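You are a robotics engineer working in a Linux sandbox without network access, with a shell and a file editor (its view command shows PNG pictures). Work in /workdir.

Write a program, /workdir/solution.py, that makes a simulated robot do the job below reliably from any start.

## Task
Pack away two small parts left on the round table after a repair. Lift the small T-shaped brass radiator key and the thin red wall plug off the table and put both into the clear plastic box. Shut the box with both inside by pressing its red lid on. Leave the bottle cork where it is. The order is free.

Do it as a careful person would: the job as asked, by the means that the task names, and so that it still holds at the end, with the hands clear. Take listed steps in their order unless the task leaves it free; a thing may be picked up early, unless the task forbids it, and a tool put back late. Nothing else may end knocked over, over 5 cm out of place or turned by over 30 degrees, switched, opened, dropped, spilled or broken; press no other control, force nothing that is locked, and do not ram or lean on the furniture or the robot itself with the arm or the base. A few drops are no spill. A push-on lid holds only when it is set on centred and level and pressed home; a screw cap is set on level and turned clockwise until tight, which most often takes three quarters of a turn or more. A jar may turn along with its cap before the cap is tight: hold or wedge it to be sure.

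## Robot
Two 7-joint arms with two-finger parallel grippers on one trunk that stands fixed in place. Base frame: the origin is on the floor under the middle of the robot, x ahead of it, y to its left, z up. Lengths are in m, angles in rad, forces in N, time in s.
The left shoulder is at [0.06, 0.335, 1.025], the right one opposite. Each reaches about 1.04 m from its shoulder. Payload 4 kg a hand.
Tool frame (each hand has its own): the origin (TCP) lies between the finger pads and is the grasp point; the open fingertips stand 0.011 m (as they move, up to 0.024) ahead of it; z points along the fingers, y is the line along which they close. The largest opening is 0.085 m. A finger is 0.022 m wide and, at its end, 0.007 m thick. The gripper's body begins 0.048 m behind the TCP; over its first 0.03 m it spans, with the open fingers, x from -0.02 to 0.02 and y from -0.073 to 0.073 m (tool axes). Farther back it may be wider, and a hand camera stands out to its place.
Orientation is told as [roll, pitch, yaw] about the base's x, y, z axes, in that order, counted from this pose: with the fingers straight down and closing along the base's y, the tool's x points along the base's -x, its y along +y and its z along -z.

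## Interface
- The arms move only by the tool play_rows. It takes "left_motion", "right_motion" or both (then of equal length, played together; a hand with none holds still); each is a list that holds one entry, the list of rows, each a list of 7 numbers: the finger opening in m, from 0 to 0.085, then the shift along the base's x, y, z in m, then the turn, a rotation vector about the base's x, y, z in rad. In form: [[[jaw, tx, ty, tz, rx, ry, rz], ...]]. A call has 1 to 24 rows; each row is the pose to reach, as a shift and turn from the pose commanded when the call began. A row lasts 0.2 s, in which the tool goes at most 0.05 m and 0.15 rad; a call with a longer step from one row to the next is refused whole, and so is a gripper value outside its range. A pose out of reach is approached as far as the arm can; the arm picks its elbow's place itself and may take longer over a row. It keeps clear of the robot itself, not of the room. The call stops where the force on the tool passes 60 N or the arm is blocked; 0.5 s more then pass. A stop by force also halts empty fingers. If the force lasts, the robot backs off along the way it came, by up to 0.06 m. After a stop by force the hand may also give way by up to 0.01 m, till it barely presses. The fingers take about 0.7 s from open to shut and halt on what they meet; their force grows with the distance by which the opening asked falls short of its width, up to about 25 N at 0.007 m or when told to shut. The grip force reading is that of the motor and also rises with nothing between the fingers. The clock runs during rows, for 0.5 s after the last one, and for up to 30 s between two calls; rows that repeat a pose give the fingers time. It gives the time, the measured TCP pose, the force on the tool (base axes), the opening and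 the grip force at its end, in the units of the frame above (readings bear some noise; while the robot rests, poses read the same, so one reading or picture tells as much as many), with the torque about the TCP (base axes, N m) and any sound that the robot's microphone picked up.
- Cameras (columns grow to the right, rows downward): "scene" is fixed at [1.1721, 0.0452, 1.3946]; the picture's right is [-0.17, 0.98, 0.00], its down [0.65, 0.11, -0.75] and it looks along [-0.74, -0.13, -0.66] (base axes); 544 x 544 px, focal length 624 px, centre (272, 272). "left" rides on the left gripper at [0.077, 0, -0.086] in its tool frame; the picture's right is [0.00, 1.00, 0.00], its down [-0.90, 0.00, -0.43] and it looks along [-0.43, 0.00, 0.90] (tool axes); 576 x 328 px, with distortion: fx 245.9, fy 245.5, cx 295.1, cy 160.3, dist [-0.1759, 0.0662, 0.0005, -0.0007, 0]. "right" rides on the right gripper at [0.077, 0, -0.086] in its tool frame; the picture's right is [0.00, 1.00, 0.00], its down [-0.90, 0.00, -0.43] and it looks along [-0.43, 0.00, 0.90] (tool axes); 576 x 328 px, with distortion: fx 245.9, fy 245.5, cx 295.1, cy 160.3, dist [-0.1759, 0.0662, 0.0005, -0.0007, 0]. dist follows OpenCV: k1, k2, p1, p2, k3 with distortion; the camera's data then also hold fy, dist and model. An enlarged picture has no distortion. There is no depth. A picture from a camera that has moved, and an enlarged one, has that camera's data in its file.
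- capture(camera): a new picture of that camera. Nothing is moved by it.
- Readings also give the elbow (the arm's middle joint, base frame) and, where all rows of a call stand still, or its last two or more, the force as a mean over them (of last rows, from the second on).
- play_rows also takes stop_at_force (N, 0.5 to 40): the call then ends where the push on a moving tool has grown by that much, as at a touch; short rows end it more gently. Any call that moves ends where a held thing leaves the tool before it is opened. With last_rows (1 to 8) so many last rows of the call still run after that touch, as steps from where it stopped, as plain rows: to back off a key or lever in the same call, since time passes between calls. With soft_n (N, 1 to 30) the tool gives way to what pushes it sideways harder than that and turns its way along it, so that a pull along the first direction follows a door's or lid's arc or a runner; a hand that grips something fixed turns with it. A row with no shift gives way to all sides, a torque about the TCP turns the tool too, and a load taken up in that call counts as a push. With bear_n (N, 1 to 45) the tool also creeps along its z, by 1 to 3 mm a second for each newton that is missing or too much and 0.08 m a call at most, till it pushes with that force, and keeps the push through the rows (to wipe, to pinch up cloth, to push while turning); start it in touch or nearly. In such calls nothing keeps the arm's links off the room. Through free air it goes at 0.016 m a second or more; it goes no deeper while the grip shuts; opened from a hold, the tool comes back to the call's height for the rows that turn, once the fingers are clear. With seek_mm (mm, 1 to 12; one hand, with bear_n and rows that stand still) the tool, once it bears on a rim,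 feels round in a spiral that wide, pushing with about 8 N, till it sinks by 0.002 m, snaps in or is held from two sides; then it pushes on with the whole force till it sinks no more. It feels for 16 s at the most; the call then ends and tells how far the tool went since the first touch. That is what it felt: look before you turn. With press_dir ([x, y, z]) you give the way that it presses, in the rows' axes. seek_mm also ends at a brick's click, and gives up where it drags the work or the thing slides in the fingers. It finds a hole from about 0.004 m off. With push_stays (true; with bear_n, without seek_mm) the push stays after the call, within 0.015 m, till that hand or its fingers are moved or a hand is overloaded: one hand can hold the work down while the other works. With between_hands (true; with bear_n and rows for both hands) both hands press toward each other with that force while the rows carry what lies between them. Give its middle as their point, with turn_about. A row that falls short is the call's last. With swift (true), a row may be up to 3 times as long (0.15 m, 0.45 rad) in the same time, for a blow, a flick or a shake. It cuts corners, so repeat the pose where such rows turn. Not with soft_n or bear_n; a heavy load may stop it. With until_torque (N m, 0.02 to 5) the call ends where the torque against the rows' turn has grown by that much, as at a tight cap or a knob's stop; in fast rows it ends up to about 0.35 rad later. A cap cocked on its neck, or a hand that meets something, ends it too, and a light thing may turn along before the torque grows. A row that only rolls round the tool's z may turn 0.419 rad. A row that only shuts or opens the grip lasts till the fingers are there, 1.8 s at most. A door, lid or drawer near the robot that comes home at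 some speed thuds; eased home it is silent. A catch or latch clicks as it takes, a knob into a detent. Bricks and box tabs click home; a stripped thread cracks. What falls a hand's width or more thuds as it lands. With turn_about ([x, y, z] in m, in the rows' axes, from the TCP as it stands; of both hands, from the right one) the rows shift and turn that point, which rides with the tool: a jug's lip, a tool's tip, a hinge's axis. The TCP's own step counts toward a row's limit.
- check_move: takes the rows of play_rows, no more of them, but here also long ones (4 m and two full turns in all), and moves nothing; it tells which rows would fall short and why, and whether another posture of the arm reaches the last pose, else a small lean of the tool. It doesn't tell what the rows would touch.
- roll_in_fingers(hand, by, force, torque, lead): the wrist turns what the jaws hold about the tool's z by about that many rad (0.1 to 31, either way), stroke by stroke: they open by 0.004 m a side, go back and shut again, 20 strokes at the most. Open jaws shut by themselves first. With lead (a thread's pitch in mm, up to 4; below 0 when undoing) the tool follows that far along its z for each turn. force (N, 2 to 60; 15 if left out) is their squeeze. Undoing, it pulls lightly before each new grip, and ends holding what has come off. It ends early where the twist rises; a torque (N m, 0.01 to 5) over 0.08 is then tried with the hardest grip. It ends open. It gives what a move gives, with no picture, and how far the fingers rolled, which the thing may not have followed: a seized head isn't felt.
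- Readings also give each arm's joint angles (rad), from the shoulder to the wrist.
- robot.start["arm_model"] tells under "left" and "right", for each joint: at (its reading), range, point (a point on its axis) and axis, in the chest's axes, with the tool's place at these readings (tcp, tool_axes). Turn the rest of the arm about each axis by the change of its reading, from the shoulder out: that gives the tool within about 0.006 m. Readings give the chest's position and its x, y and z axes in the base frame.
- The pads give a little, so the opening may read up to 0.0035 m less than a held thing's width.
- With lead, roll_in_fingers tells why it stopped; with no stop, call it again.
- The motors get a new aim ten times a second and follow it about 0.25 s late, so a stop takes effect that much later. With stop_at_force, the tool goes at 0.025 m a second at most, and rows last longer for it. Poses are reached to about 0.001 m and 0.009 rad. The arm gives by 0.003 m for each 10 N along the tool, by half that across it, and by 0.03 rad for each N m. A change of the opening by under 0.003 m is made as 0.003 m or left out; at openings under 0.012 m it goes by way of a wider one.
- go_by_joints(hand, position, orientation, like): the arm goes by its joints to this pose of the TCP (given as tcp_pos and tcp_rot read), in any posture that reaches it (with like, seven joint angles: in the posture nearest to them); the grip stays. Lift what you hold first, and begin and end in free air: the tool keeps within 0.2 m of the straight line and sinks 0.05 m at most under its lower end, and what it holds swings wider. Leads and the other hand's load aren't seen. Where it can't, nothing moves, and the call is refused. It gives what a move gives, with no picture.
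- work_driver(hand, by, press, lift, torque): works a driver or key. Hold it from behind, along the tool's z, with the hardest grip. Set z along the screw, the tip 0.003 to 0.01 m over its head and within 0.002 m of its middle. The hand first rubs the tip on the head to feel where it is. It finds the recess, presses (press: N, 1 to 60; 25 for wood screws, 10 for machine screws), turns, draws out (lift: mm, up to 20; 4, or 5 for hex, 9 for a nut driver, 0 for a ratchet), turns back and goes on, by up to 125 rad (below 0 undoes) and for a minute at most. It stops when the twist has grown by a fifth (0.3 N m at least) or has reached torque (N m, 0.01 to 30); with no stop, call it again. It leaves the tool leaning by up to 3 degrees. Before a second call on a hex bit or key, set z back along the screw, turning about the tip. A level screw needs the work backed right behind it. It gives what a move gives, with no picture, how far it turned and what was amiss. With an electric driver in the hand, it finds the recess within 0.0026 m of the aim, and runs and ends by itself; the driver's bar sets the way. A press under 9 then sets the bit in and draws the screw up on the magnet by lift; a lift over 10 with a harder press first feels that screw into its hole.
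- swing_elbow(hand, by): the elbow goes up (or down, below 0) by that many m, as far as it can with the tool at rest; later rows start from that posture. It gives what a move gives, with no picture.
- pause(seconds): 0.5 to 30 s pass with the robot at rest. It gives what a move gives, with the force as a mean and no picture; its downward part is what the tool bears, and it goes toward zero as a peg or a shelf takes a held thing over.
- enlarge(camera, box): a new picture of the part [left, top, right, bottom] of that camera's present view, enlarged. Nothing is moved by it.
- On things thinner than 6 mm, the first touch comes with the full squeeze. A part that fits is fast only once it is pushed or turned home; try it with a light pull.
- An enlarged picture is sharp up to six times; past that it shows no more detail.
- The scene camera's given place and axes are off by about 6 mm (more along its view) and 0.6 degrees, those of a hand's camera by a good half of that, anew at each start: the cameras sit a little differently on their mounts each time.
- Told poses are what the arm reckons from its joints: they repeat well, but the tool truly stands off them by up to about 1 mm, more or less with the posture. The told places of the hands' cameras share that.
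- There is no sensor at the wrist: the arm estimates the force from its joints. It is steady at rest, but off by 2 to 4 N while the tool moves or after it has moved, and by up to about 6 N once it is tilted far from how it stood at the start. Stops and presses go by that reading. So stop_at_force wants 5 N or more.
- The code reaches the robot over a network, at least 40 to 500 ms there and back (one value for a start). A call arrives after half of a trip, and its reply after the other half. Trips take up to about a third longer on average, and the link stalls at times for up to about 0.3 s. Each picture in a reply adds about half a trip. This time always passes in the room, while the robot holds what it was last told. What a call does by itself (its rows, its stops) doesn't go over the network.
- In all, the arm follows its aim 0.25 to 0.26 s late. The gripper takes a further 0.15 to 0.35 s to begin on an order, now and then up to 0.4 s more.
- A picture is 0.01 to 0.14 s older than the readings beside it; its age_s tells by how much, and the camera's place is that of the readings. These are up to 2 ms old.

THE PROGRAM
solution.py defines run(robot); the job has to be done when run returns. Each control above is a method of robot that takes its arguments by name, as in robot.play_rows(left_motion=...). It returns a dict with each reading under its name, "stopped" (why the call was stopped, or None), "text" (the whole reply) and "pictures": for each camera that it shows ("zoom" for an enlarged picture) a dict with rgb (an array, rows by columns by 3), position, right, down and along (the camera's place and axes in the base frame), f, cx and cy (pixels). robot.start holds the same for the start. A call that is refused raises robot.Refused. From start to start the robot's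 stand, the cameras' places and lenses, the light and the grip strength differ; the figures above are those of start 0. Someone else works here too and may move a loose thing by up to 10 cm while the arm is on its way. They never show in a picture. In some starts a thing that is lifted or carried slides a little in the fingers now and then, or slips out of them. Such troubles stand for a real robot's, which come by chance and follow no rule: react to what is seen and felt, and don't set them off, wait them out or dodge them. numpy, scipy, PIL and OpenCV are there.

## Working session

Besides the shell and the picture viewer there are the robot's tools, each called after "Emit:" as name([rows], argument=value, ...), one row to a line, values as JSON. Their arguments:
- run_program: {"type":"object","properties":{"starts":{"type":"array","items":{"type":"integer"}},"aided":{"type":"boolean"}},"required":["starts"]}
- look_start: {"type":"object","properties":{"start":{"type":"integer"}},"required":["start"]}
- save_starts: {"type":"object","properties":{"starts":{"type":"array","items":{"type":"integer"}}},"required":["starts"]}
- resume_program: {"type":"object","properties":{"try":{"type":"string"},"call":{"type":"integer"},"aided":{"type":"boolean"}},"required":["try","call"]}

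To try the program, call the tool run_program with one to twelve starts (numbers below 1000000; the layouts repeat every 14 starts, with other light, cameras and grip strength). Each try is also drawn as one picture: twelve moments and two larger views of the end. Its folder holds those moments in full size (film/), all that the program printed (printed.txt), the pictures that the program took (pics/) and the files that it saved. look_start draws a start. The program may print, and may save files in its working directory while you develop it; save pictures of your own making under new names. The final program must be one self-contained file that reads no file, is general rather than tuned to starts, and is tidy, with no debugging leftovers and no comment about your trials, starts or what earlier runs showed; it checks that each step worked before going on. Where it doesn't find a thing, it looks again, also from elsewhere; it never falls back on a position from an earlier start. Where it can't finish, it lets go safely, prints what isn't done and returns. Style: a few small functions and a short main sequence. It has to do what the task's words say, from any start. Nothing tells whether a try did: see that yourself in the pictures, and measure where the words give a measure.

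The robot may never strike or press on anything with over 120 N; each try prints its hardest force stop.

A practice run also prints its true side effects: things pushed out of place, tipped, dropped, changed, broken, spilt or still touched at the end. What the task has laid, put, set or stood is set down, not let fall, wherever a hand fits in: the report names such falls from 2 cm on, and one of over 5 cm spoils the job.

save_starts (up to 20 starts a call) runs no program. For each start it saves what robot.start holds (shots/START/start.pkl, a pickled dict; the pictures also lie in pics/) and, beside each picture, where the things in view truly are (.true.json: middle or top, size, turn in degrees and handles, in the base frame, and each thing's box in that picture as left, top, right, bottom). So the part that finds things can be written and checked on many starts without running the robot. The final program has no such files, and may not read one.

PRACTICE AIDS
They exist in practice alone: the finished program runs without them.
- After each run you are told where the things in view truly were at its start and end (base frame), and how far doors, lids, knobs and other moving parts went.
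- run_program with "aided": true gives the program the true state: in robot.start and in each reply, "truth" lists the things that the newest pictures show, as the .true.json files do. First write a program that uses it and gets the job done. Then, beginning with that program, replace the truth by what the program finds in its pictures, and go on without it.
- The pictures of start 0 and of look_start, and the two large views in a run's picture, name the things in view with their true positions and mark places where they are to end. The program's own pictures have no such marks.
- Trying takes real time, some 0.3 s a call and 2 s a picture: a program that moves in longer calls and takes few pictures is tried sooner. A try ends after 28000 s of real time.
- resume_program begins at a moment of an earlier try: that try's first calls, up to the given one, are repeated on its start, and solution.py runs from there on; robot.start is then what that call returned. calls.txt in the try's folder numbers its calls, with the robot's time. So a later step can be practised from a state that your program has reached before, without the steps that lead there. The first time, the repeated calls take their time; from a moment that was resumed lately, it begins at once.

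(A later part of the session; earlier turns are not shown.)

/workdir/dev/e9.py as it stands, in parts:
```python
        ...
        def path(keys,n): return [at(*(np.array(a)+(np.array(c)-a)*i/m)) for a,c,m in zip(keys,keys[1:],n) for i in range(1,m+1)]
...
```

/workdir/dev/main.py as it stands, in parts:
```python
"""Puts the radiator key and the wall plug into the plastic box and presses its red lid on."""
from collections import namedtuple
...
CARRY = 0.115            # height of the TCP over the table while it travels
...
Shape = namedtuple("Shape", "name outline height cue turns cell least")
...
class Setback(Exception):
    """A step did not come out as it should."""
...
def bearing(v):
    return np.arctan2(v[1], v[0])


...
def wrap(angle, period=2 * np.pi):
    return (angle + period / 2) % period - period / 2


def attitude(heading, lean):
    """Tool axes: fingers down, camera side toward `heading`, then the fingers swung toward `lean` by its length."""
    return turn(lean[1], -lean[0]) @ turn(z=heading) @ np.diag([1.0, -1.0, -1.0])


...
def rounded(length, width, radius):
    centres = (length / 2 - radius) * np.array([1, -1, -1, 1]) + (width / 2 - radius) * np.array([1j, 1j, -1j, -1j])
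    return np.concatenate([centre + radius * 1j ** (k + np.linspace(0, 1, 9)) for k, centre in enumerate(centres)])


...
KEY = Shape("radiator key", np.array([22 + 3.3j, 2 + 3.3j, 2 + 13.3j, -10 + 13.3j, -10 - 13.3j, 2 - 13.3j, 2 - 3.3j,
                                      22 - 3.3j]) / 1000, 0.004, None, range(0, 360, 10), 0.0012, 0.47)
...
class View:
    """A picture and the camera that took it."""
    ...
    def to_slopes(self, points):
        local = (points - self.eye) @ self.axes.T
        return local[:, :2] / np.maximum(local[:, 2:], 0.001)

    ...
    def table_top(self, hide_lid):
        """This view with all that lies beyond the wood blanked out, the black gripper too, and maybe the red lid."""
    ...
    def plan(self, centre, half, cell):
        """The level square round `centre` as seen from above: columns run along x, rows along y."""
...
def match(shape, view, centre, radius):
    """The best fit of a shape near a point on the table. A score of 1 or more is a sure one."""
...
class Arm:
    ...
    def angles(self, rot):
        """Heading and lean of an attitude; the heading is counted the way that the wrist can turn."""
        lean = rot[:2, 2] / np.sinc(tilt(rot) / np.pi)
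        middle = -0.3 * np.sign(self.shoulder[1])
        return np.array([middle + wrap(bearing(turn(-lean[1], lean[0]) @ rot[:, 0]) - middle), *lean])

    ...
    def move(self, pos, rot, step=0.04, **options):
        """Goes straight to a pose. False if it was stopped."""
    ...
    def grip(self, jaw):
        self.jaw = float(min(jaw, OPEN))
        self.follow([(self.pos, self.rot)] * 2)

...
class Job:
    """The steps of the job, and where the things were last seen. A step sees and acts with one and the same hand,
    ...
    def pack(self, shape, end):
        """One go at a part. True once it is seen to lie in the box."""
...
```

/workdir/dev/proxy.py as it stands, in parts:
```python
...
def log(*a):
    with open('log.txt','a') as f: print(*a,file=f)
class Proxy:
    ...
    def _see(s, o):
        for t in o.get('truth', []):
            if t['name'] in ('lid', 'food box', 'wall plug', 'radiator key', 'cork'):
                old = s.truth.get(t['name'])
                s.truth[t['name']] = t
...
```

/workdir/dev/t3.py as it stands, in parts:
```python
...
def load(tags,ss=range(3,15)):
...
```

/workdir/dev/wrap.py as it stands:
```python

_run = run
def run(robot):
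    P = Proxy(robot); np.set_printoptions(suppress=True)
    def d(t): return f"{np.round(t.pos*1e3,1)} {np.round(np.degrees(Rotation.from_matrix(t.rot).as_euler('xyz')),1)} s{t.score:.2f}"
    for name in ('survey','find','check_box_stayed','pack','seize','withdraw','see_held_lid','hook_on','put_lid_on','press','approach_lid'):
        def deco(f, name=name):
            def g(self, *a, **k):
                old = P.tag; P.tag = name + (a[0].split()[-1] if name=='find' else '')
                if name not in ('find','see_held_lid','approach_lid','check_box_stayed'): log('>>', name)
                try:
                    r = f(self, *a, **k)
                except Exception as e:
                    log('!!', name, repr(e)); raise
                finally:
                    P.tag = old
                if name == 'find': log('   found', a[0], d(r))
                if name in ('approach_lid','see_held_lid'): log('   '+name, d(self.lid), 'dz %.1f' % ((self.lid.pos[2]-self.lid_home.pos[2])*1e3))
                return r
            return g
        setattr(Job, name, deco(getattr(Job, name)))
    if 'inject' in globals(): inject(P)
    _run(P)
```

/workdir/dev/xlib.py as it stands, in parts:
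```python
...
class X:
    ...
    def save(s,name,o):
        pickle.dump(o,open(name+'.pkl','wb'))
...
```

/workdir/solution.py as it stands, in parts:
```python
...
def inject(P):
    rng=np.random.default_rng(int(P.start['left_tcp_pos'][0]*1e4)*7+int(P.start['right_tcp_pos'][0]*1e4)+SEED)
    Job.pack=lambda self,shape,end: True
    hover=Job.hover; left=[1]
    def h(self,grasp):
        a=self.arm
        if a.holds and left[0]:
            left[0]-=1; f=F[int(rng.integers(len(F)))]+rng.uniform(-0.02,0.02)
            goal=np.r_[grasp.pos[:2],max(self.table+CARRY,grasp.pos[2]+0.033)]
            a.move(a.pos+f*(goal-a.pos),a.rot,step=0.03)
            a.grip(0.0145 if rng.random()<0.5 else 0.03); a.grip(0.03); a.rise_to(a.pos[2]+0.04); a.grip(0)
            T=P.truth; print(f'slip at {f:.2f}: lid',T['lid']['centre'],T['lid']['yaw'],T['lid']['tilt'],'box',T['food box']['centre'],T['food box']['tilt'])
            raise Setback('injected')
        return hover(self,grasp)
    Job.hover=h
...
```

View /workdir/runs/019_start7/film.png

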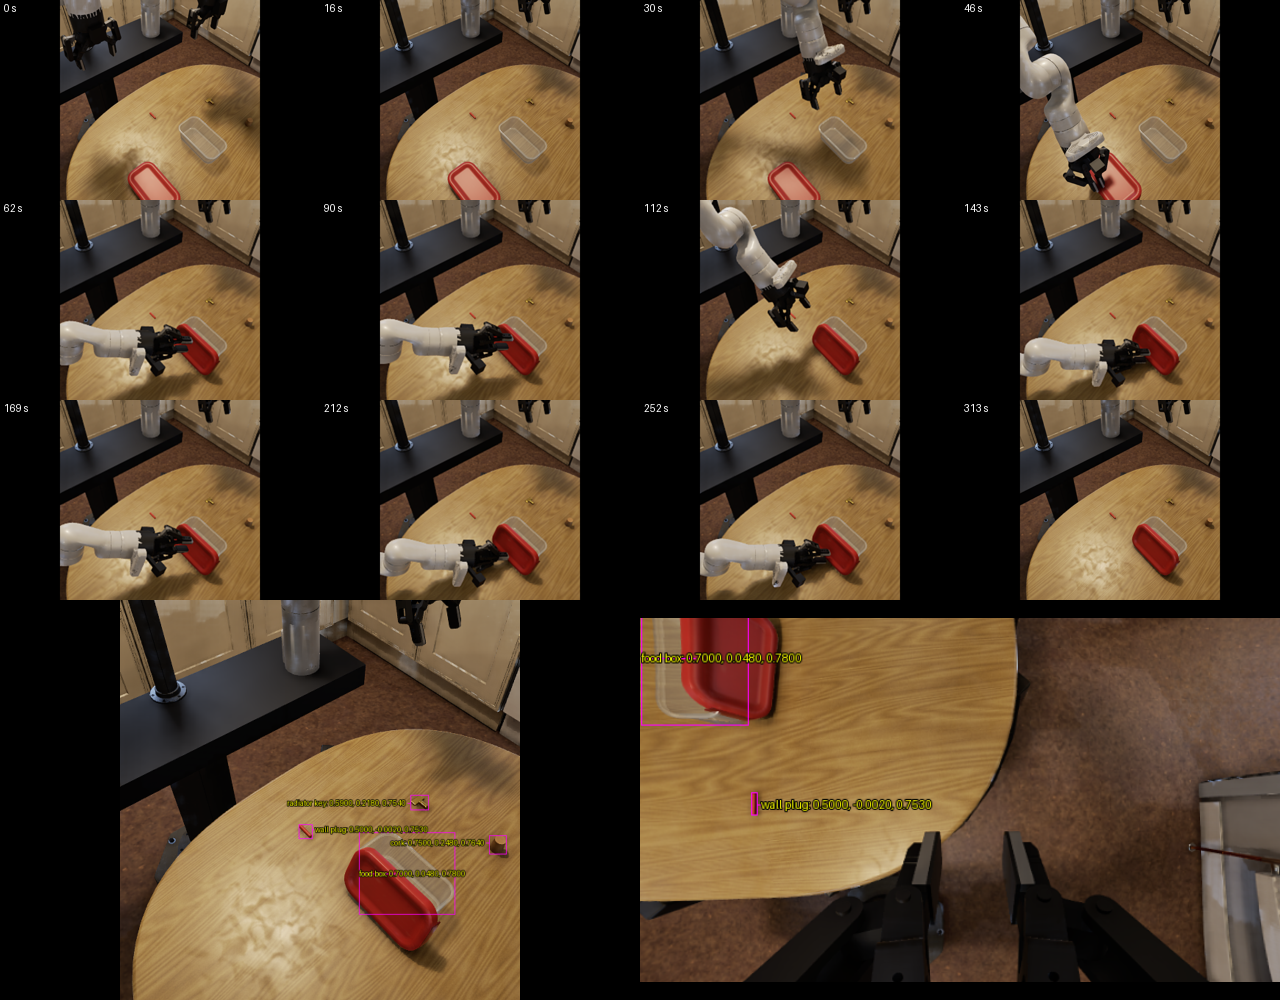

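```bash
cd /workdir; cp dev/main.py dev/good_v3_untested.py; cat > dev/inj_part.py <<'EOF'

def inject(P):
    rng=np.random.default_rng(int(P.start['left_tcp_pos'][0]*1e4)*7+int(P.start['right_tcp_pos'][0]*1e4)+SEED)
    Job.shut=lambda self: True
    hover=Job.hover; pack=Job.pack; left={'radiator key':1,'wall plug':1}; cur=[None]
    def pk(self,shape,end):
        cur[0]=shape.name
        return pack(self,shape,end)
    def h(self,grasp):
        a=self.arm
        if a.holds and left[cur[0]]:
            left[cur[0]]-=1
            goal=np.r_[grasp.pos[:2],max(self.table+CARRY,grasp.pos[2]+0.033)]
            m=rng.uniform(0.0,0.02)
            for f in np.arange(0,1,0.01):
                p=a.pos+f*(goal-a.pos); q=(p-self.box.pos)@self.box.rot
                if abs(q[0])<0.081+m and abs(q[1])<0.045+m: break
            first,last=a.angles(a.rot),a.angles(grasp.rot); g=first+f*(last-first)
            a.move(p,attitude(g[0],g[1:]),step=0.03)
            a.grip(a.width+0.01); a.grip(a.jaw); a.grip(0); P.capture(camera='scene')
            T=P.truth; print(f'slip m={m:.3f}:',cur[0],np.round(np.subtract(T[cur[0]]['centre'],T['food box']['centre']),3),T[cur[0]]['yaw'],T[cur[0]]['tilt'])
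            raise Setback('injected')
        return hover(self,grasp)
    Job.hover=h; Job.pack=pk
SEED=0
EOF
cat dev/main.py dev/proxy.py dev/inj_part.py dev/wrap.py > solution.py; python3 -c "import solution"
```

```text
(no output)
```

Emit:
run_program(starts=[0,1,2,3,4,5,6,7,8,9,10,11], aided=true)

```text
start 0: the program ran to its end; ended at 339 s after 223 calls; force stops 0; side effects: none; picture: runs/020_start0/film.png
truly, at the start (base frame, m): radiator key middle [0.64, 0.168, 0.754], turned 0.0 degrees; food box middle [0.75, -0.002, 0.78], turned 0.0 degrees; wall plug middle [0.55, -0.052, 0.753], turned 0.0 degrees
truly, at the end (base frame, m): radiator key middle [0.681, 0.058, 0.755], turned 121.0 degrees; food box middle [0.752, -0.001, 0.78], turned 0.0 degrees; wall plug middle [0.802, -0.007, 0.757], turned -96.0 degrees; lid middle [0.769, -0.22, 0.763], turned 0.0 degrees; cork middle [0.8, 0.198, 0.764], turned 0.0 degrees
slip m=0.016: radiator key [-0.069  0.06  -0.025] 121.0 167
Trying again: injected.
Trying again: the radiator key is no longer under the fingers.
Trying again: the radiator key is no longer under the fingers.
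Trying again: the radiator key is no longer under the fingers.
Trying again: the radiator key is no longer under the fingers.
Trying again: the radiator key is no longer under the fingers.
Trying again: the radiator key is no longer under the fingers.
Trying again: the radiator key is no longer under the fingers.
Trying again: the radiator key is no longer under the fingers.
Trying again: the radiator key is no longer under the fingers.
Trying again: the radiator key is no longer under the fingers.
Trying again: the radiator key is no longer under the fingers.
Trying again: the radiator key is no longer under the fingers.
Trying again: the radiator key is no longer under the fingers.
Trying again: the radiator key is no longer under the fingers.
slip m=0.002: wall plug [-0.095 -0.049 -0.026] -120.0 180
Trying again: injected.
Trying again: the wall plug is no longer under the fingers.
Not done: the radiator key is not in the box.
Not done: the box is not shut.

start 1: the program ran to its end; ended at 362 s after 206 calls; force stops 0; side effects: none; picture: runs/020_start1/film.png
truly, at the start (base frame, m): radiator key middle [0.59, 0.218, 0.754], turned 0.0 degrees; food box middle [0.7, 0.048, 0.78], turned 0.0 degrees; wall plug middle [0.5, -0.002, 0.753], turned 0.0 degrees
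truly, at the end (base frame, m): radiator key middle [0.689, 0.103, 0.755], turned -83.0 degrees; food box middle [0.701, 0.044, 0.78], turned 2.0 degrees; wall plug middle [0.718, 0.048, 0.757], turned -94.0 degrees; lid middle [0.719, -0.17, 0.763], turned 0.0 degrees; cork middle [0.75, 0.248, 0.764], turned 0.0 degrees
slip m=0.016: radiator key [-0.011  0.055 -0.025] -83.0 167
Trying again: injected.
Trying again: the hand has met something.
Trying again: the hand has met something.
Trying again: the hand has met something.
Trying again: the radiator key is no longer under the fingers.
Trying again: the hand has met something.
Trying again: the radiator key is no longer under the fingers.
Trying again: the radiator key is no longer under the fingers.
Trying again: the radiator key is no longer under the fingers.
Trying again: the hand has met something.
Trying again: the radiator key is no longer under the fingers.
Trying again: the radiator key is no longer under the fingers.
Trying again: the radiator key is no longer under the fingers.
Trying again: the radiator key is no longer under the fingers.
Trying again: the radiator key is no longer under the fingers.
slip m=0.003: wall plug [-0.126 -0.058 -0.026] -38.0 90
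Trying again: injected.
Not done: the radiator key is not in the box.
Not done: the box is not shut.

start 2: the program ran to its end; ended at 1094 s after 637 calls; force stops 0; side effects: none; picture: runs/020_start2/film.png
truly, at the start (base frame, m): radiator key middle [0.64, 0.268, 0.754], turned 0.0 degrees; food box middle [0.75, 0.098, 0.78], turned 0.0 degrees; wall plug middle [0.55, 0.048, 0.753], turned 0.0 degrees
truly, at the end (base frame, m): radiator key middle [0.696, 0.206, 0.761], turned 161.0 degrees; food box middle [0.749, 0.1, 0.78], turned -9.0 degrees; wall plug middle [0.782, 0.092, 0.757], turned 173.0 degrees; cork middle [0.8, 0.298, 0.764], turned 0.0 degrees
slip m=0.008: radiator key [-0.054  0.108 -0.019] 161.0 90
Trying again: injected.
Trying again: the radiator key is not to be seen.
Trying again: the radiator key is not to be seen.
Trying again: the radiator key is not to be seen.
Trying again: the radiator key is not to be seen.
Trying again: the radiator key is not to be seen.
Trying again: the radiator key is not to be seen.
Trying again: the radiator key is not to be seen.
Trying again: the radiator key is not to be seen.
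Trying again: the radiator key is not to be seen.
Trying again: the radiator key is not to be seen.
Trying again: the radiator key is not to be seen.
Trying again: the radiator key is not to be seen.
Trying again: the radiator key is not to be seen.
Trying again: the radiator key is not to be seen.
slip m=0.009: wall plug [-0.085 -0.026 -0.026] -44.0 0
Trying again: injected.
Trying again: the hand has met something.
Trying again: the hand has met something.
Trying again: the hand has met something.
Trying again: the hand has met something.
Trying again: the hand has met something.
Not done: the radiator key is not in the box.
Not done: the box is not shut.

start 3: the program ran to its end; ended at 348 s after 205 calls; force stops 0; side effects: none; picture: runs/020_start3/film.png
truly, at the start (base frame, m): radiator key middle [0.64, 0.168, 0.754], turned 0.0 degrees; food box middle [0.75, -0.002, 0.78], turned 0.0 degrees; wall plug middle [0.55, -0.052, 0.753], turned 0.0 degrees; lid middle [0.769, -0.22, 0.763], turned 0.0 degrees
truly, at the end (base frame, m): radiator key middle [0.669, 0.043, 0.755], turned 106.0 degrees; food box middle [0.754, -0.013, 0.78], turned 5.0 degrees; wall plug middle [0.804, -0.01, 0.757], turned 99.0 degrees; lid middle [0.769, -0.22, 0.763], turned 0.0 degrees; cork middle [0.8, 0.198, 0.764], turned 0.0 degrees
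slip m=0.019: radiator key [-0.081  0.045 -0.025] 106.0 167
Trying again: injected.
Trying again: the hand has met something.
Trying again: the hand has met something.
Trying again: the hand has met something.
Trying again: the hand has met something.
Trying again: the hand has met something.
Trying again: the hand has met something.
Trying again: the hand has met something.
Trying again: the hand has met something.
Trying again: the hand has met something.
Trying again: the hand has met something.
Trying again: the hand has met something.
Trying again: the radiator key is no longer under the fingers.
Trying again: the radiator key is no longer under the fingers.
Trying again: the radiator key is no longer under the fingers.
slip m=0.012: wall plug [-0.182  0.009 -0.026] 121.0 90
Trying again: injected.
Not done: the radiator key is not in the box.
Not done: the box is not shut.

start 4: the program ran to its end; ended at 243 s after 139 calls; force stops 0; side effects: none; picture: runs/020_start4/film.png
truly, at the start (base frame, m): radiator key middle [0.59, 0.218, 0.754], turned 0.0 degrees; food box middle [0.7, 0.048, 0.78], turned 0.0 degrees; wall plug middle [0.5, -0.002, 0.753], turned 0.0 degrees; lid middle [0.719, -0.17, 0.763], turned 0.0 degrees
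truly, at the end (base frame, m): radiator key middle [0.696, 0.043, 0.758], turned -88.0 degrees; food box middle [0.702, 0.048, 0.78], turned -1.0 degrees; wall plug middle [0.726, 0.047, 0.762], turned -179.0 degrees; lid middle [0.719, -0.17, 0.763], turned 0.0 degrees; cork middle [0.75, 0.248, 0.764], turned 0.0 degrees
Trying again: the radiator key is no longer under the fingers.
slip m=0.009: radiator key [ 0.014  0.116 -0.025] -20.0 167
Trying again: injected.
slip m=0.017: wall plug [-0.092 -0.029 -0.026] -40.0 0
Trying again: injected.
Trying again: the hand has met something.
Trying again: the hand has met something.
Both parts are in the box and its lid is on.

start 5: the program ran to its end; ended at 299 s after 145 calls; force stops 0; side effects: none; picture: runs/020_start5/film.png
truly, at the start (base frame, m): radiator key middle [0.64, 0.268, 0.754], turned 0.0 degrees; food box middle [0.75, 0.098, 0.78], turned 0.0 degrees; wall plug middle [0.55, 0.048, 0.753], turned 0.0 degrees; lid middle [0.769, -0.12, 0.763], turned 0.0 degrees
truly, at the end (base frame, m): radiator key middle [0.801, 0.11, 0.759], turned -1.0 degrees; food box middle [0.752, 0.095, 0.78], turned 1.0 degrees; wall plug middle [0.79, 0.098, 0.764], turned -90.0 degrees; cork middle [0.8, 0.298, 0.764], turned 0.0 degrees
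slip m=0.012: radiator key [-0.048  0.074 -0.026] -5.0 0
Trying again: injected.
Trying again: the fingers did not catch it.
Trying again: the hand has met something.
Trying again: the hand has met something.
Trying again: the hand has met something.
slip m=0.007: wall plug [-0.126 -0.057 -0.026] -16.0 90
Trying again: injected.
Both parts are in the box and its lid is on.

start 6: the program ran to its end; ended at 170 s after 94 calls; force stops 0; side effects: none; picture: runs/020_start6/film.png
truly, at the start (base frame, m): radiator key middle [0.64, 0.168, 0.754], turned 0.0 degrees; food box middle [0.75, -0.002, 0.78], turned 0.0 degrees; wall plug middle [0.55, -0.052, 0.753], turned 0.0 degrees; lid middle [0.769, -0.22, 0.763], turned 0.0 degrees; cork middle [0.8, 0.198, 0.764], turned 0.0 degrees
truly, at the end (base frame, m): radiator key middle [0.706, 0.007, 0.758], turned 79.0 degrees; food box middle [0.751, -0.001, 0.78], turned 0.0 degrees; wall plug middle [0.775, 0.004, 0.757], turned -3.0 degrees; lid middle [0.769, -0.22, 0.763], turned 0.0 degrees
slip m=0.001: radiator key [-0.045  0.009 -0.022] 79.0 0
Trying again: injected.
slip m=0.013: wall plug [-0.115  0.012 -0.026] -111.0 90
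Trying again: injected.
Both parts are in the box and its lid is on.

start 7: the program ran to its end; ended at 269 s after 149 calls; force stops 0; side effects: none; picture: runs/020_start7/film.png
truly, at the start (base frame, m): radiator key middle [0.59, 0.218, 0.754], turned 0.0 degrees; food box middle [0.7, 0.048, 0.78], turned 0.0 degrees; wall plug middle [0.5, -0.002, 0.753], turned 0.0 degrees; cork middle [0.75, 0.248, 0.764], turned 0.0 degrees; lid middle [0.719, -0.17, 0.763], turned 0.0 degrees
truly, at the end (base frame, m): radiator key middle [0.686, 0.001, 0.758], turned -93.0 degrees; food box middle [0.691, 0.007, 0.78], turned -4.0 degrees; wall plug middle [0.723, 0.003, 0.757], turned -98.0 degrees; cork middle [0.75, 0.248, 0.764], turned 0.0 degrees; lid middle [0.719, -0.17, 0.763], turned 0.0 degrees
slip m=0.012: radiator key [-0.004  0.065 -0.026] -22.0 0
Trying again: injected.
Trying again: the hand has met something.
Trying again: the hand has met something.
Trying again: the hand has met something.
Trying again: the hand has met something.
Trying again: the hand has met something.
Trying again: it has slipped out of the fingers.
slip m=0.002: wall plug [-0.113 -0.017 -0.026] -136.0 0
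Trying again: injected.
Both parts are in the box and its lid is on.

start 8: the program ran to its end; ended at 402 s after 256 calls; force stops 0; side effects: none; picture: runs/020_start8/film.png
truly, at the start (base frame, m): radiator key middle [0.64, 0.268, 0.754], turned 0.0 degrees; food box middle [0.75, 0.098, 0.78], turned 0.0 degrees; wall plug middle [0.55, 0.048, 0.753], turned 0.0 degrees
truly, at the end (base frame, m): radiator key middle [0.728, 0.105, 0.758], turned -179.0 degrees; food box middle [0.727, 0.106, 0.78], turned 2.0 degrees; wall plug middle [0.653, 0.069, 0.753], turned -43.0 degrees; cork middle [0.8, 0.298, 0.764], turned 0.0 degrees
Trying again: the radiator key is no longer under the fingers.
slip m=0.002: radiator key [ 0.015  0.096 -0.026] 173.0 0
Trying again: injected.
slip m=0.009: wall plug [-0.084 -0.022 -0.026] -44.0 0
Trying again: injected.
Trying again: the wall plug is no longer under the fingers.
Trying again: the hand has met something.
Trying again: the hand has met something.
Trying again: the hand has met something.
Trying again: the hand has met something.
Trying again: the hand has met something.
Trying again: the hand has met something.
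Trying again: the hand has met something.
Trying again: the hand has met something.
Trying again: the hand has met something.
Trying again: the hand has met something.
Trying again: the hand has met something.
Trying again: the hand has met something.
Trying again: the hand has met something.
Not done: the wall plug is not in the box.
Not done: the box is not shut.

start 9: the program ran to its end; ended at 158 s after 92 calls; force stops 0; side effects: none; picture: runs/020_start9/film.png
truly, at the start (base frame, m): radiator key middle [0.64, 0.168, 0.754], turned 0.0 degrees; food box middle [0.75, -0.002, 0.78], turned 0.0 degrees; wall plug middle [0.55, -0.052, 0.753], turned 0.0 degrees
truly, at the end (base frame, m): radiator key middle [0.732, 0.006, 0.759], turned 6.0 degrees; food box middle [0.75, -0.002, 0.78], turned 0.0 degrees; wall plug middle [0.797, 0.001, 0.757], turned 95.0 degrees; lid middle [0.769, -0.22, 0.763], turned 0.0 degrees
slip m=0.004: radiator key [-0.019  0.008 -0.021] 6.0 167
Trying again: injected.
slip m=0.007: wall plug [-0.164 -0.113 -0.026] 35.0 0
Trying again: injected.
Both parts are in the box and its lid is on.

start 10: the program ran to its end; ended at 294 s after 198 calls; force stops 0; side effects: none; picture: runs/020_start10/film.png
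truly, at the start (base frame, m): radiator key middle [0.59, 0.218, 0.754], turned 0.0 degrees; food box middle [0.7, 0.048, 0.78], turned 0.0 degrees; wall plug middle [0.5, -0.002, 0.753], turned 0.0 degrees; cork middle [0.75, 0.248, 0.764], turned 0.0 degrees; lid middle [0.719, -0.17, 0.763], turned 0.0 degrees
truly, at the end (base frame, m): radiator key middle [0.708, 0.04, 0.759], turned -86.0 degrees; food box middle [0.706, 0.046, 0.78], turned 4.0 degrees; wall plug middle [0.619, 0.064, 0.754], turned 94.0 degrees; lid middle [0.719, -0.17, 0.763], turned 0.0 degrees; cork middle [0.75, 0.248, 0.764], turned 0.0 degrees
slip m=0.005: radiator key [-0.049  0.116 -0.025] -53.0 167
Trying again: injected.
Trying again: the wall plug is no longer under the fingers.
slip m=0.015: wall plug [-0.081  0.016 -0.026] 94.0 90
Trying again: injected.
Trying again: the hand has met something.
Trying again: the hand has met something.
Trying again: the hand has met something.
Trying again: the hand has met something.
Trying again: the hand has met something.
Trying again: the hand has met something.
Trying again: the hand has met something.
Trying again: the hand has met something.
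Trying again: the hand has met something.
Trying again: the hand has met something.
Trying again: the hand has met something.
Trying again: the hand has met something.
Trying again: the hand has met something.
Not done: the wall plug is not in the box.
Not done: the box is not shut.

start 11: the program ran to its end; ended at 1179 s after 706 calls; force stops 0; side effects: none; picture: runs/020_start11/film.png
truly, at the start (base frame, m): radiator key middle [0.64, 0.268, 0.754], turned 0.0 degrees; food box middle [0.75, 0.098, 0.78], turned 0.0 degrees; wall plug middle [0.55, 0.048, 0.753], turned 0.0 degrees; cork middle [0.8, 0.298, 0.764], turned 0.0 degrees
truly, at the end (base frame, m): radiator key middle [0.694, 0.167, 0.761], turned 116.0 degrees; food box middle [0.75, 0.098, 0.78], turned 0.0 degrees; wall plug middle [0.658, 0.067, 0.754], turned -40.0 degrees; cork middle [0.8, 0.298, 0.764], turned 0.0 degrees
slip m=0.015: radiator key [-0.056  0.069 -0.019] 116.0 90
Trying again: injected.
Trying again: the radiator key is not to be seen.
Trying again: the radiator key is not to be seen.
Trying again: the radiator key is not to be seen.
Trying again: the radiator key is not to be seen.
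Trying again: the radiator key is not to be seen.
Trying again: the radiator key is not to be seen.
Trying again: the radiator key is not to be seen.
Trying again: the hand has met something.
Trying again: the radiator key is not to be seen.
Trying again: the radiator key is not to be seen.
Trying again: the radiator key is not to be seen.
Trying again: the radiator key is no longer under the fingers.
Trying again: the radiator key is not to be seen.
Trying again: the radiator key is not to be seen.
slip m=0.018: wall plug [-0.092 -0.031 -0.026] -40.0 0
Trying again: injected.
Trying again: the wall plug is no longer under the fingers.
Trying again: the wall plug is no longer under the fingers.
Trying again: the wall plug is no longer under the fingers.
Trying again: the wall plug is no longer under the fingers.
Trying again: the wall plug is no longer under the fingers.
Trying again: the wall plug is no longer under the fingers.
Trying again: the wall plug is no longer under the fingers.
Trying again: the wall plug is no longer under the fingers.
Trying again: the wall plug is no longer under the fingers.
Trying again: the wall plug is no longer under the fingers.
Trying again: the wall plug is no longer under the fingers.
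Trying again: the wall plug is no longer under the fingers.
Trying again: the wall plug is no longer under the fingers.
Trying again: the wall plug is no longer under the fingers.
Not done: the radiator key is not in the box.
Not done: the wall plug is not in the box.
Not done: the box is not shut.
```

```bash
cd /workdir; cat > dev/crop.py <<'EOF'
import sys,pickle,numpy as np
sys.path.insert(0,'dev')
from main import *
from PIL import Image, ImageDraw
out,cols,name=sys.argv[1],int(sys.argv[2]),sys.argv[3]
ims=[]
for f in sys.argv[4:]:
    o=pickle.load(open(f,'rb')); v=View(o['pic']); T=o['truth'][name]
    p=np.array([T['centre']])
    uv=cv2.projectPoints((p-v.eye)@v.axes.T,np.zeros(3),np.zeros(3),v.lens,v.dist)[0].ravel()
    r=60 if 'find' in f else 110
    im=Image.fromarray(o['pic']['rgb']).crop((int(uv[0]-r),int(uv[1]-r),int(uv[0]+r),int(uv[1]+r))).resize((360,360),Image.LANCZOS)
    ImageDraw.Draw(im).text((2,2),f[5:-4]+f" t{T['tilt']}",fill='white'); ims.append(im)
M=Image.new('RGB',(360*cols,360*((len(ims)+cols-1)//cols)))
for n,i in enumerate(ims): M.paste(i,(360*(n%cols),360*(n//cols)))
M.save(out)
EOF
for s in 0 1 2 11; do echo $s; ls runs/020_start$s/*.pkl | awk -F/ '{print $3}' | awk -F_ '{n=substr($1,2)+0; if(n>=32 && n<=56 && $2!="scene") printf "%s ", $0}'; echo; done
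```

```text
0
p035_left_findbox.pkl p038_left_findkey.pkl p040_left_findkey.pkl p043_left_pack.pkl p046_left_findbox.pkl p049_left_findkey.pkl p052_left_pack.pkl p055_left_findbox.pkl 
1
p037_left_findbox.pkl p040_left_findkey.pkl p042_left_findkey.pkl p047_left_findbox.pkl p050_left_findkey.pkl p055_left_findbox.pkl 
2
p035_left_findbox.pkl p038_left_findkey.pkl p041_left_findkey.pkl p043_left_findkey.pkl p045_left_findkey.pkl p047_left_findkey.pkl p049_left_findkey.pkl p051_left_findkey.pkl p053_left_findkey.pkl p055_left_findkey.pkl 
11
p035_left_findbox.pkl p038_left_findkey.pkl p041_left_findkey.pkl p043_left_findkey.pkl p045_left_findkey.pkl p047_left_findkey.pkl p049_left_findkey.pkl p051_left_findkey.pkl p053_left_findkey.pkl p055_left_findkey.pkl 
```

```bash
cd /workdir; python3 dev/crop.py /tmp/m1.png 4 'radiator key' runs/020_start0/p040_left_findkey.pkl runs/020_start0/p043_left_pack.pkl runs/020_start1/p042_left_findkey.pkl $(ls runs/020_start1/p*_left_pack.pkl | sed -n 2p) runs/020_start2/p035_left_findbox.pkl runs/020_start2/p038_left_findkey.pkl runs/020_start2/p041_left_findkey.pkl runs/020_start2/p043_left_findkey.pkl runs/020_start11/p035_left_findbox.pkl runs/020_start11/p038_left_findkey.pkl runs/020_start11/p041_left_findkey.pkl $(ls runs/020_start11/p*_left_pack.pkl | sed -n 2p)
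```

```text
(no output)
```

View /tmp/m1.png

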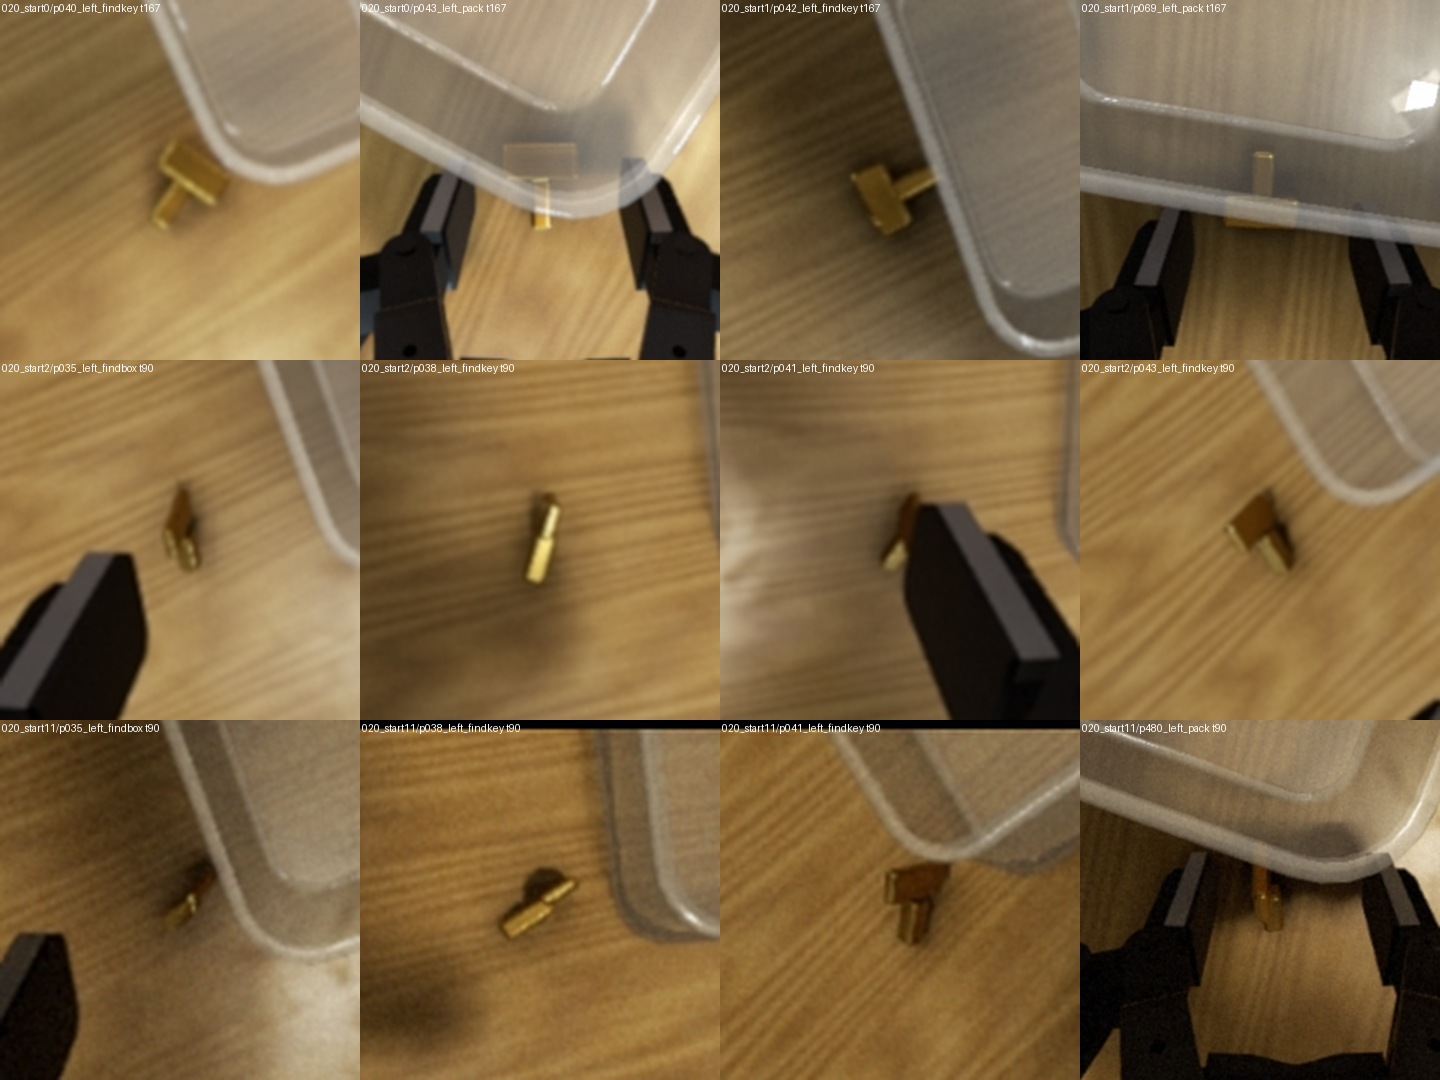

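```bash
cd /workdir; cat > dev/t13.py <<'EOF'
import sys,glob,pickle,numpy as np
sys.path.insert(0,'dev')
from main import *
from PIL import Image, ImageDraw
def brass(rgb):
    r,g,b=cv2.split(np.log(rgb+10)); return 2*g-r-b
ims=[]
for f in sys.argv[1:]:
    o=pickle.load(open(f,'rb')); v=View(o['pic']); T=o['truth']['radiator key']
    c=np.array(T['centre']); pl=v.plan(c,0.09,0.0012)
    q=np.nan_to_num(cv2.GaussianBlur(brass(pl),(0,0),1.0)); m=np.median(q[q!=0])
    a=np.uint8(np.nan_to_num(pl)); b=np.uint8(np.clip(128+(q-m)*350,0,255))
    ims.append(Image.fromarray(np.hstack([a,np.dstack([b]*3)])).resize((480,240)))
M=Image.new('RGB',(480*3,240*((len(ims)+2)//3)))
for n,i in enumerate(ims): M.paste(i,(480*(n%3),240*(n//3)))
M.save('/tmp/m1.png')
EOF
python3 dev/t13.py runs/020_start2/p0{35,38,43}_left*.pkl runs/020_start11/p0{35,38,41}_left*.pkl $(for s in 0 1 3 4 5 6 7 8 9; do ls runs/020_start$s/p*_left_findkey.pkl | tail -1; done)
```

```text
(no output)
```

View /tmp/m1.png

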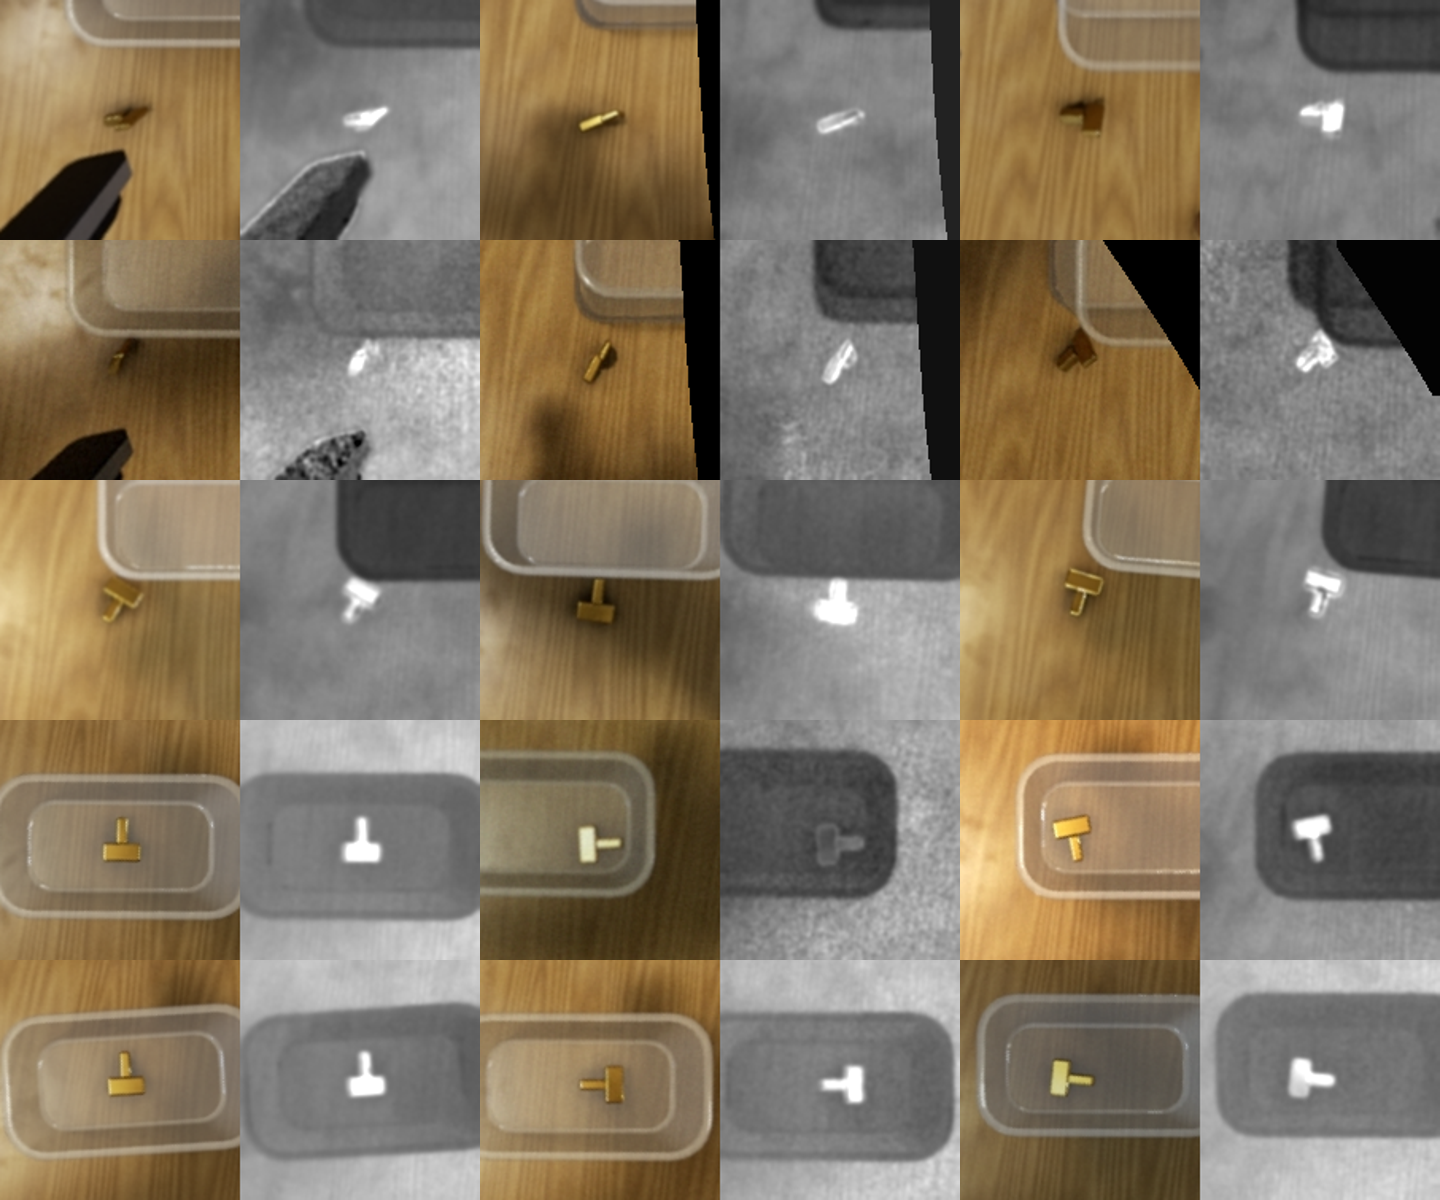

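```bash
cd /workdir; cat > dev/t14.py <<'EOF'
import sys,glob,pickle,numpy as np,random
sys.path.insert(0,'dev')
from main import *
from multiprocessing import Pool
def brass(rgb):
    r,g,b=cv2.split(np.log(rgb+K)); return (2*g-r-b)*G
K,G,W=float(sys.argv[1]),float(sys.argv[2]),float(sys.argv[3])
E=Shape('k',rounded(0.033,W,0.003),0.012,brass,range(0,180,10),0.0015,1.0)
def one(f):
    o=pickle.load(open(f,'rb')); v=View(o['pic']); T=o['truth'].get('radiator key')
    if T is None or 'radiator key' not in o['seen']: return None
    c=np.r_[T['centre'][:2],0.75]; tv=v.table_top(True)
    t=match(E,tv,c,0.02); tt=match(KEY,tv,c,0.02)
    px=v.to_slopes(c[None]); uv=cv2.projectPoints((c[None]-v.eye)@v.axes.T,np.zeros(3),np.zeros(3),v.lens,v.dist)[0].ravel()
    w=copy(tv); w.rgb=tv.rgb.copy(); m=np.zeros(w.rgb.shape[:2],np.uint8); cv2.circle(m,tuple(int(x) for x in uv),int(0.03*v.lens[0,0]/np.linalg.norm(c-v.eye)),1,-1); w.rgb[m>0]=np.nan
    ctr=v.eye+v.axes[2]*(0.75-v.eye[2])/v.axes[2][2]
    fa=match(E,w,ctr,0.33)
    d=c-v.eye; slant=np.degrees(np.arctan2(np.hypot(*d[:2]),-d[2]))
    return f,T['tilt'],slant,t.score,tt.score,(t.pos-c)[:2]*1e3,np.degrees(wrap(bearing(t.rot[:,0])-np.radians(T['yaw']),np.pi)),fa.score,fa.pos
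random.seed(1)
edge=sorted(glob.glob('runs/020_start2/p*_left_findkey.pkl'))[2:24]+sorted(glob.glob('runs/020_start11/p*_left_findkey.pkl'))[2:24]
rest=random.sample([f for f in sorted(glob.glob('runs/020_start*/p*t_findkey.pkl')+glob.glob('runs/015_start*/p*t_findkey.pkl')+glob.glob('runs/019_start*/p*t_findbox.pkl')) if 'start2/' not in f and 'start11/' not in f],70)
with Pool(2) as p:
    R=[r for r in p.map(one,edge+rest) if r]
np.set_printoptions(suppress=True,precision=3)
if len(sys.argv)>4:
  for r in sorted([r for r in R if r[1]==90],key=lambda r:r[2]): print(r[0][9:-12],'slant %.0f bar %.2f T %.2f'%r[2:5],r[5].round(0),'%.0f'%r[6])
print('flat',np.percentile([r[3] for r in R if r[1]!=90],[0,10,50,90,100]))
print('edge',np.percentile([r[3] for r in R if r[1]==90],[0,10,50,90,100]))
for r in sorted(R,key=lambda r:-r[7])[:6]: print('false',r[0][5:],'%.2f'%r[7],r[8])
EOF
python3 dev/t14.py 10 1 0.009 v
```

```text
start11/p043_left slant 1 bar 0.88 T 0.87 [ 1. -3.] 4
start2/p045_left slant 2 bar 0.73 T 0.89 [-1.  0.] 9
start2/p077_left slant 2 bar 0.68 T 0.92 [0. 0.] 9
start11/p085_left slant 2 bar 0.93 T 0.91 [ 1. -3.] 4
start11/p065_left slant 3 bar 0.88 T 0.91 [ 1. -5.] 4
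start2/p061_left slant 3 bar 0.76 T 0.85 [ 3. -2.] -1
start11/p067_left slant 6 bar 0.80 T 0.70 [-3.  2.] 14
start11/p087_left slant 7 bar 0.80 T 0.80 [ 1. -3.] 14
start2/p047_left slant 7 bar 0.71 T 0.84 [1. 0.] 9
start2/p079_left slant 7 bar 0.80 T 0.78 [ 3. -2.] -1
start11/p069_left slant 15 bar 0.78 T 0.73 [ 0. -2.] 14
start2/p070_left slant 16 bar 0.80 T 0.68 [0. 0.] -1
start2/p051_left slant 19 bar 0.65 T 0.68 [3. 5.] -1
start2/p083_left slant 19 bar 0.62 T 0.66 [4. 5.] -1
start11/p078_left slant 21 bar 0.90 T 0.80 [0. 0.] 4
start2/p057_left slant 22 bar 0.88 T 0.70 [3. 2.] -1
start11/p049_left slant 24 bar 0.87 T 0.86 [-1.  2.] 4
start11/p061_left slant 27 bar 0.46 T 0.71 [  7. -21.] -76
start2/p073_left slant 27 bar 0.52 T 0.60 [6. 2.] -1
start2/p041_left slant 27 bar 0.56 T 0.62 [6. 2.] -1
start11/p045_left slant 32 bar 0.69 T 0.76 [3. 2.] 74
start11/p083_left slant 34 bar 0.69 T 1.08 [-3. -3.] 34
start11/p041_left slant 34 bar 0.65 T 0.97 [-4. -2.] 44
start11/p051_left slant 34 bar 0.43 T 0.50 [-15.   5.] 64
start2/p043_left slant 37 bar 0.79 T 1.14 [ 9. -2.] -51
start2/p075_left slant 37 bar 0.74 T 1.23 [10. -3.] -51
start2/p053_left slant 38 bar 0.17 T 0.38 [-21. -21.] 69
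start2/p085_left slant 38 bar 0.18 T 0.38 [-21. -21.] 79
start2/p065_left slant 42 bar 0.00 T 0.00 [-21. -21.] 19
start11/p073_left slant 43 bar 0.00 T 0.00 [-21. -21.] 64
start11/p063_left slant 46 bar 0.78 T 1.31 [ 7. -9.] -56
start11/p057_left slant 48 bar 0.00 T 0.00 [-21. -21.] 64
start2/p059_left slant 48 bar 0.71 T 0.97 [ -3. -11.] 19
start11/p055_left slant 48 bar 0.00 T 0.00 [-21. -21.] 64
start11/p059_left slant 52 bar 0.00 T 0.00 [-21. -21.] 64
start11/p080_left slant 53 bar 0.76 T 0.69 [  6. -11.] -36
start11/p053_left slant 54 bar 0.00 T 0.00 [-21. -21.] 64
start11/p047_left slant 56 bar 0.31 T 0.34 [ 16. -16.] -36
start2/p055_left slant 56 bar 0.00 T 0.00 [-21. -21.] 19
start2/p087_left slant 57 bar 0.00 T 0.00 [-21. -21.] 19
start2/p049_left slant 58 bar 0.00 T 0.00 [-21. -21.] 19
start2/p081_left slant 58 bar 0.00 T 0.00 [-21. -21.] 19
start11/p071_left slant 59 bar 0.00 T 0.00 [-21. -21.] 64
start2/p063_left slant 60 bar 0.00 T 0.00 [-21. -21.] 19
flat [0.006 0.637 0.779 0.854 0.867]
edge [0.    0.    0.662 0.875 0.927]
false 020_start11/p055_left_findkey.pkl 0.84 [1.117 0.177 0.75 ]
false 020_start11/p059_left_findkey.pkl 0.76 [ 1.309 -0.162  0.75 ]
false 020_start11/p051_left_findkey.pkl 0.74 [1.022 0.199 0.75 ]
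false 015_start8/p031_left_findkey.pkl 0.68 [0.475 0.138 0.75 ]
false 020_start11/p087_left_findkey.pkl 0.67 [0.799 0.285 0.75 ]
false 020_start11/p083_left_findkey.pkl 0.66 [0.544 0.039 0.75 ]
```

```bash
cd /workdir; sed -i 's/\[:6\]: print/[:12]: print/' dev/t14.py; for a in "25 0.6 0.009" "40 0.7 0.009" "60 0.8 0.009"; do echo "== $a"; python3 dev/t14.py $a v | awk '/slant/{if($4<26) printf "%s ", $6; next} {print}'; done
```

```text
== 25 0.6 0.009
flat [0.003 0.585 0.688 0.753 0.782]
edge [0.    0.    0.545 0.727 0.823]
false 020_start11/p055_left_findkey.pkl 0.60 [1.11  0.112 0.75 ]
false 020_start11/p051_left_findkey.pkl 0.55 [1.021 0.199 0.75 ]
false 020_start11/p057_left_findkey.pkl 0.51 [1.177 0.033 0.75 ]
false 020_start11/p059_left_findkey.pkl 0.51 [ 1.129 -0.042  0.75 ]
false 020_start11/p080_left_findkey.pkl 0.51 [0.794 0.546 0.75 ]
false 020_start11/p045_left_findkey.pkl 0.50 [0.718 0.05  0.75 ]
false 020_start11/p085_left_findkey.pkl 0.49 [0.781 0.142 0.75 ]
false 015_start3/p041_right_findkey.pkl 0.48 [ 0.858 -0.01   0.75 ]
false 020_start11/p043_left_findkey.pkl 0.48 [0.773 0.142 0.75 ]
false 020_start11/p083_left_findkey.pkl 0.47 [0.408 0.126 0.75 ]
false 020_start11/p067_left_findkey.pkl 0.47 [0.805 0.141 0.75 ]
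false 020_start11/p087_left_findkey.pkl 0.46 [0.745 0.139 0.75 ]
== 40 0.7 0.009
flat [0.003 0.6   0.682 0.747 0.781]
edge [0.    0.    0.487 0.707 0.818]
false 020_start11/p055_left_findkey.pkl 0.54 [1.11  0.102 0.75 ]
false 020_start11/p057_left_findkey.pkl 0.52 [1.177 0.033 0.75 ]
false 020_start11/p051_left_findkey.pkl 0.50 [1.021 0.199 0.75 ]
false 020_start11/p080_left_findkey.pkl 0.50 [0.794 0.546 0.75 ]
false 020_start11/p059_left_findkey.pkl 0.50 [ 1.129 -0.042  0.75 ]
false 020_start11/p083_left_findkey.pkl 0.47 [0.408 0.126 0.75 ]
false 015_start8/p051_left_findkey.pkl 0.47 [0.518 0.05  0.75 ]
false 020_start11/p085_left_findkey.pkl 0.46 [0.781 0.142 0.75 ]
false 020_start11/p078_left_findkey.pkl 0.46 [0.785 0.528 0.75 ]
false 020_start11/p087_left_findkey.pkl 0.46 [0.665 0.057 0.75 ]
false 015_start3/p041_right_findkey.pkl 0.46 [ 0.858 -0.01   0.75 ]
false 020_start2/p047_left_findkey.pkl 0.46 [0.665 0.065 0.75 ]
== 60 0.8 0.009
flat [0.003 0.602 0.653 0.746 0.776]
edge [0.    0.    0.438 0.664 0.797]
false 020_start11/p055_left_findkey.pkl 0.52 [1.263 0.216 0.75 ]
false 020_start11/p057_left_findkey.pkl 0.50 [1.177 0.033 0.75 ]
false 020_start11/p080_left_findkey.pkl 0.49 [0.794 0.546 0.75 ]
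false 020_start11/p059_left_findkey.pkl 0.47 [ 1.129 -0.042  0.75 ]
false 020_start11/p078_left_findkey.pkl 0.47 [0.785 0.528 0.75 ]
false 015_start8/p051_left_findkey.pkl 0.47 [0.518 0.05  0.75 ]
false 020_start11/p051_left_findkey.pkl 0.46 [1.021 0.195 0.75 ]
false 020_start11/p083_left_findkey.pkl 0.46 [0.408 0.128 0.75 ]
false 020_start2/p047_left_findkey.pkl 0.46 [0.665 0.065 0.75 ]
false 020_start11/p087_left_findkey.pkl 0.46 [0.665 0.057 0.75 ]
false 020_start0/p121_left_findkey.pkl 0.46 [ 0.66  -0.013  0.75 ]
false 020_start0/p112_left_findkey.pkl 0.46 [ 0.66  -0.011  0.75 ]
```

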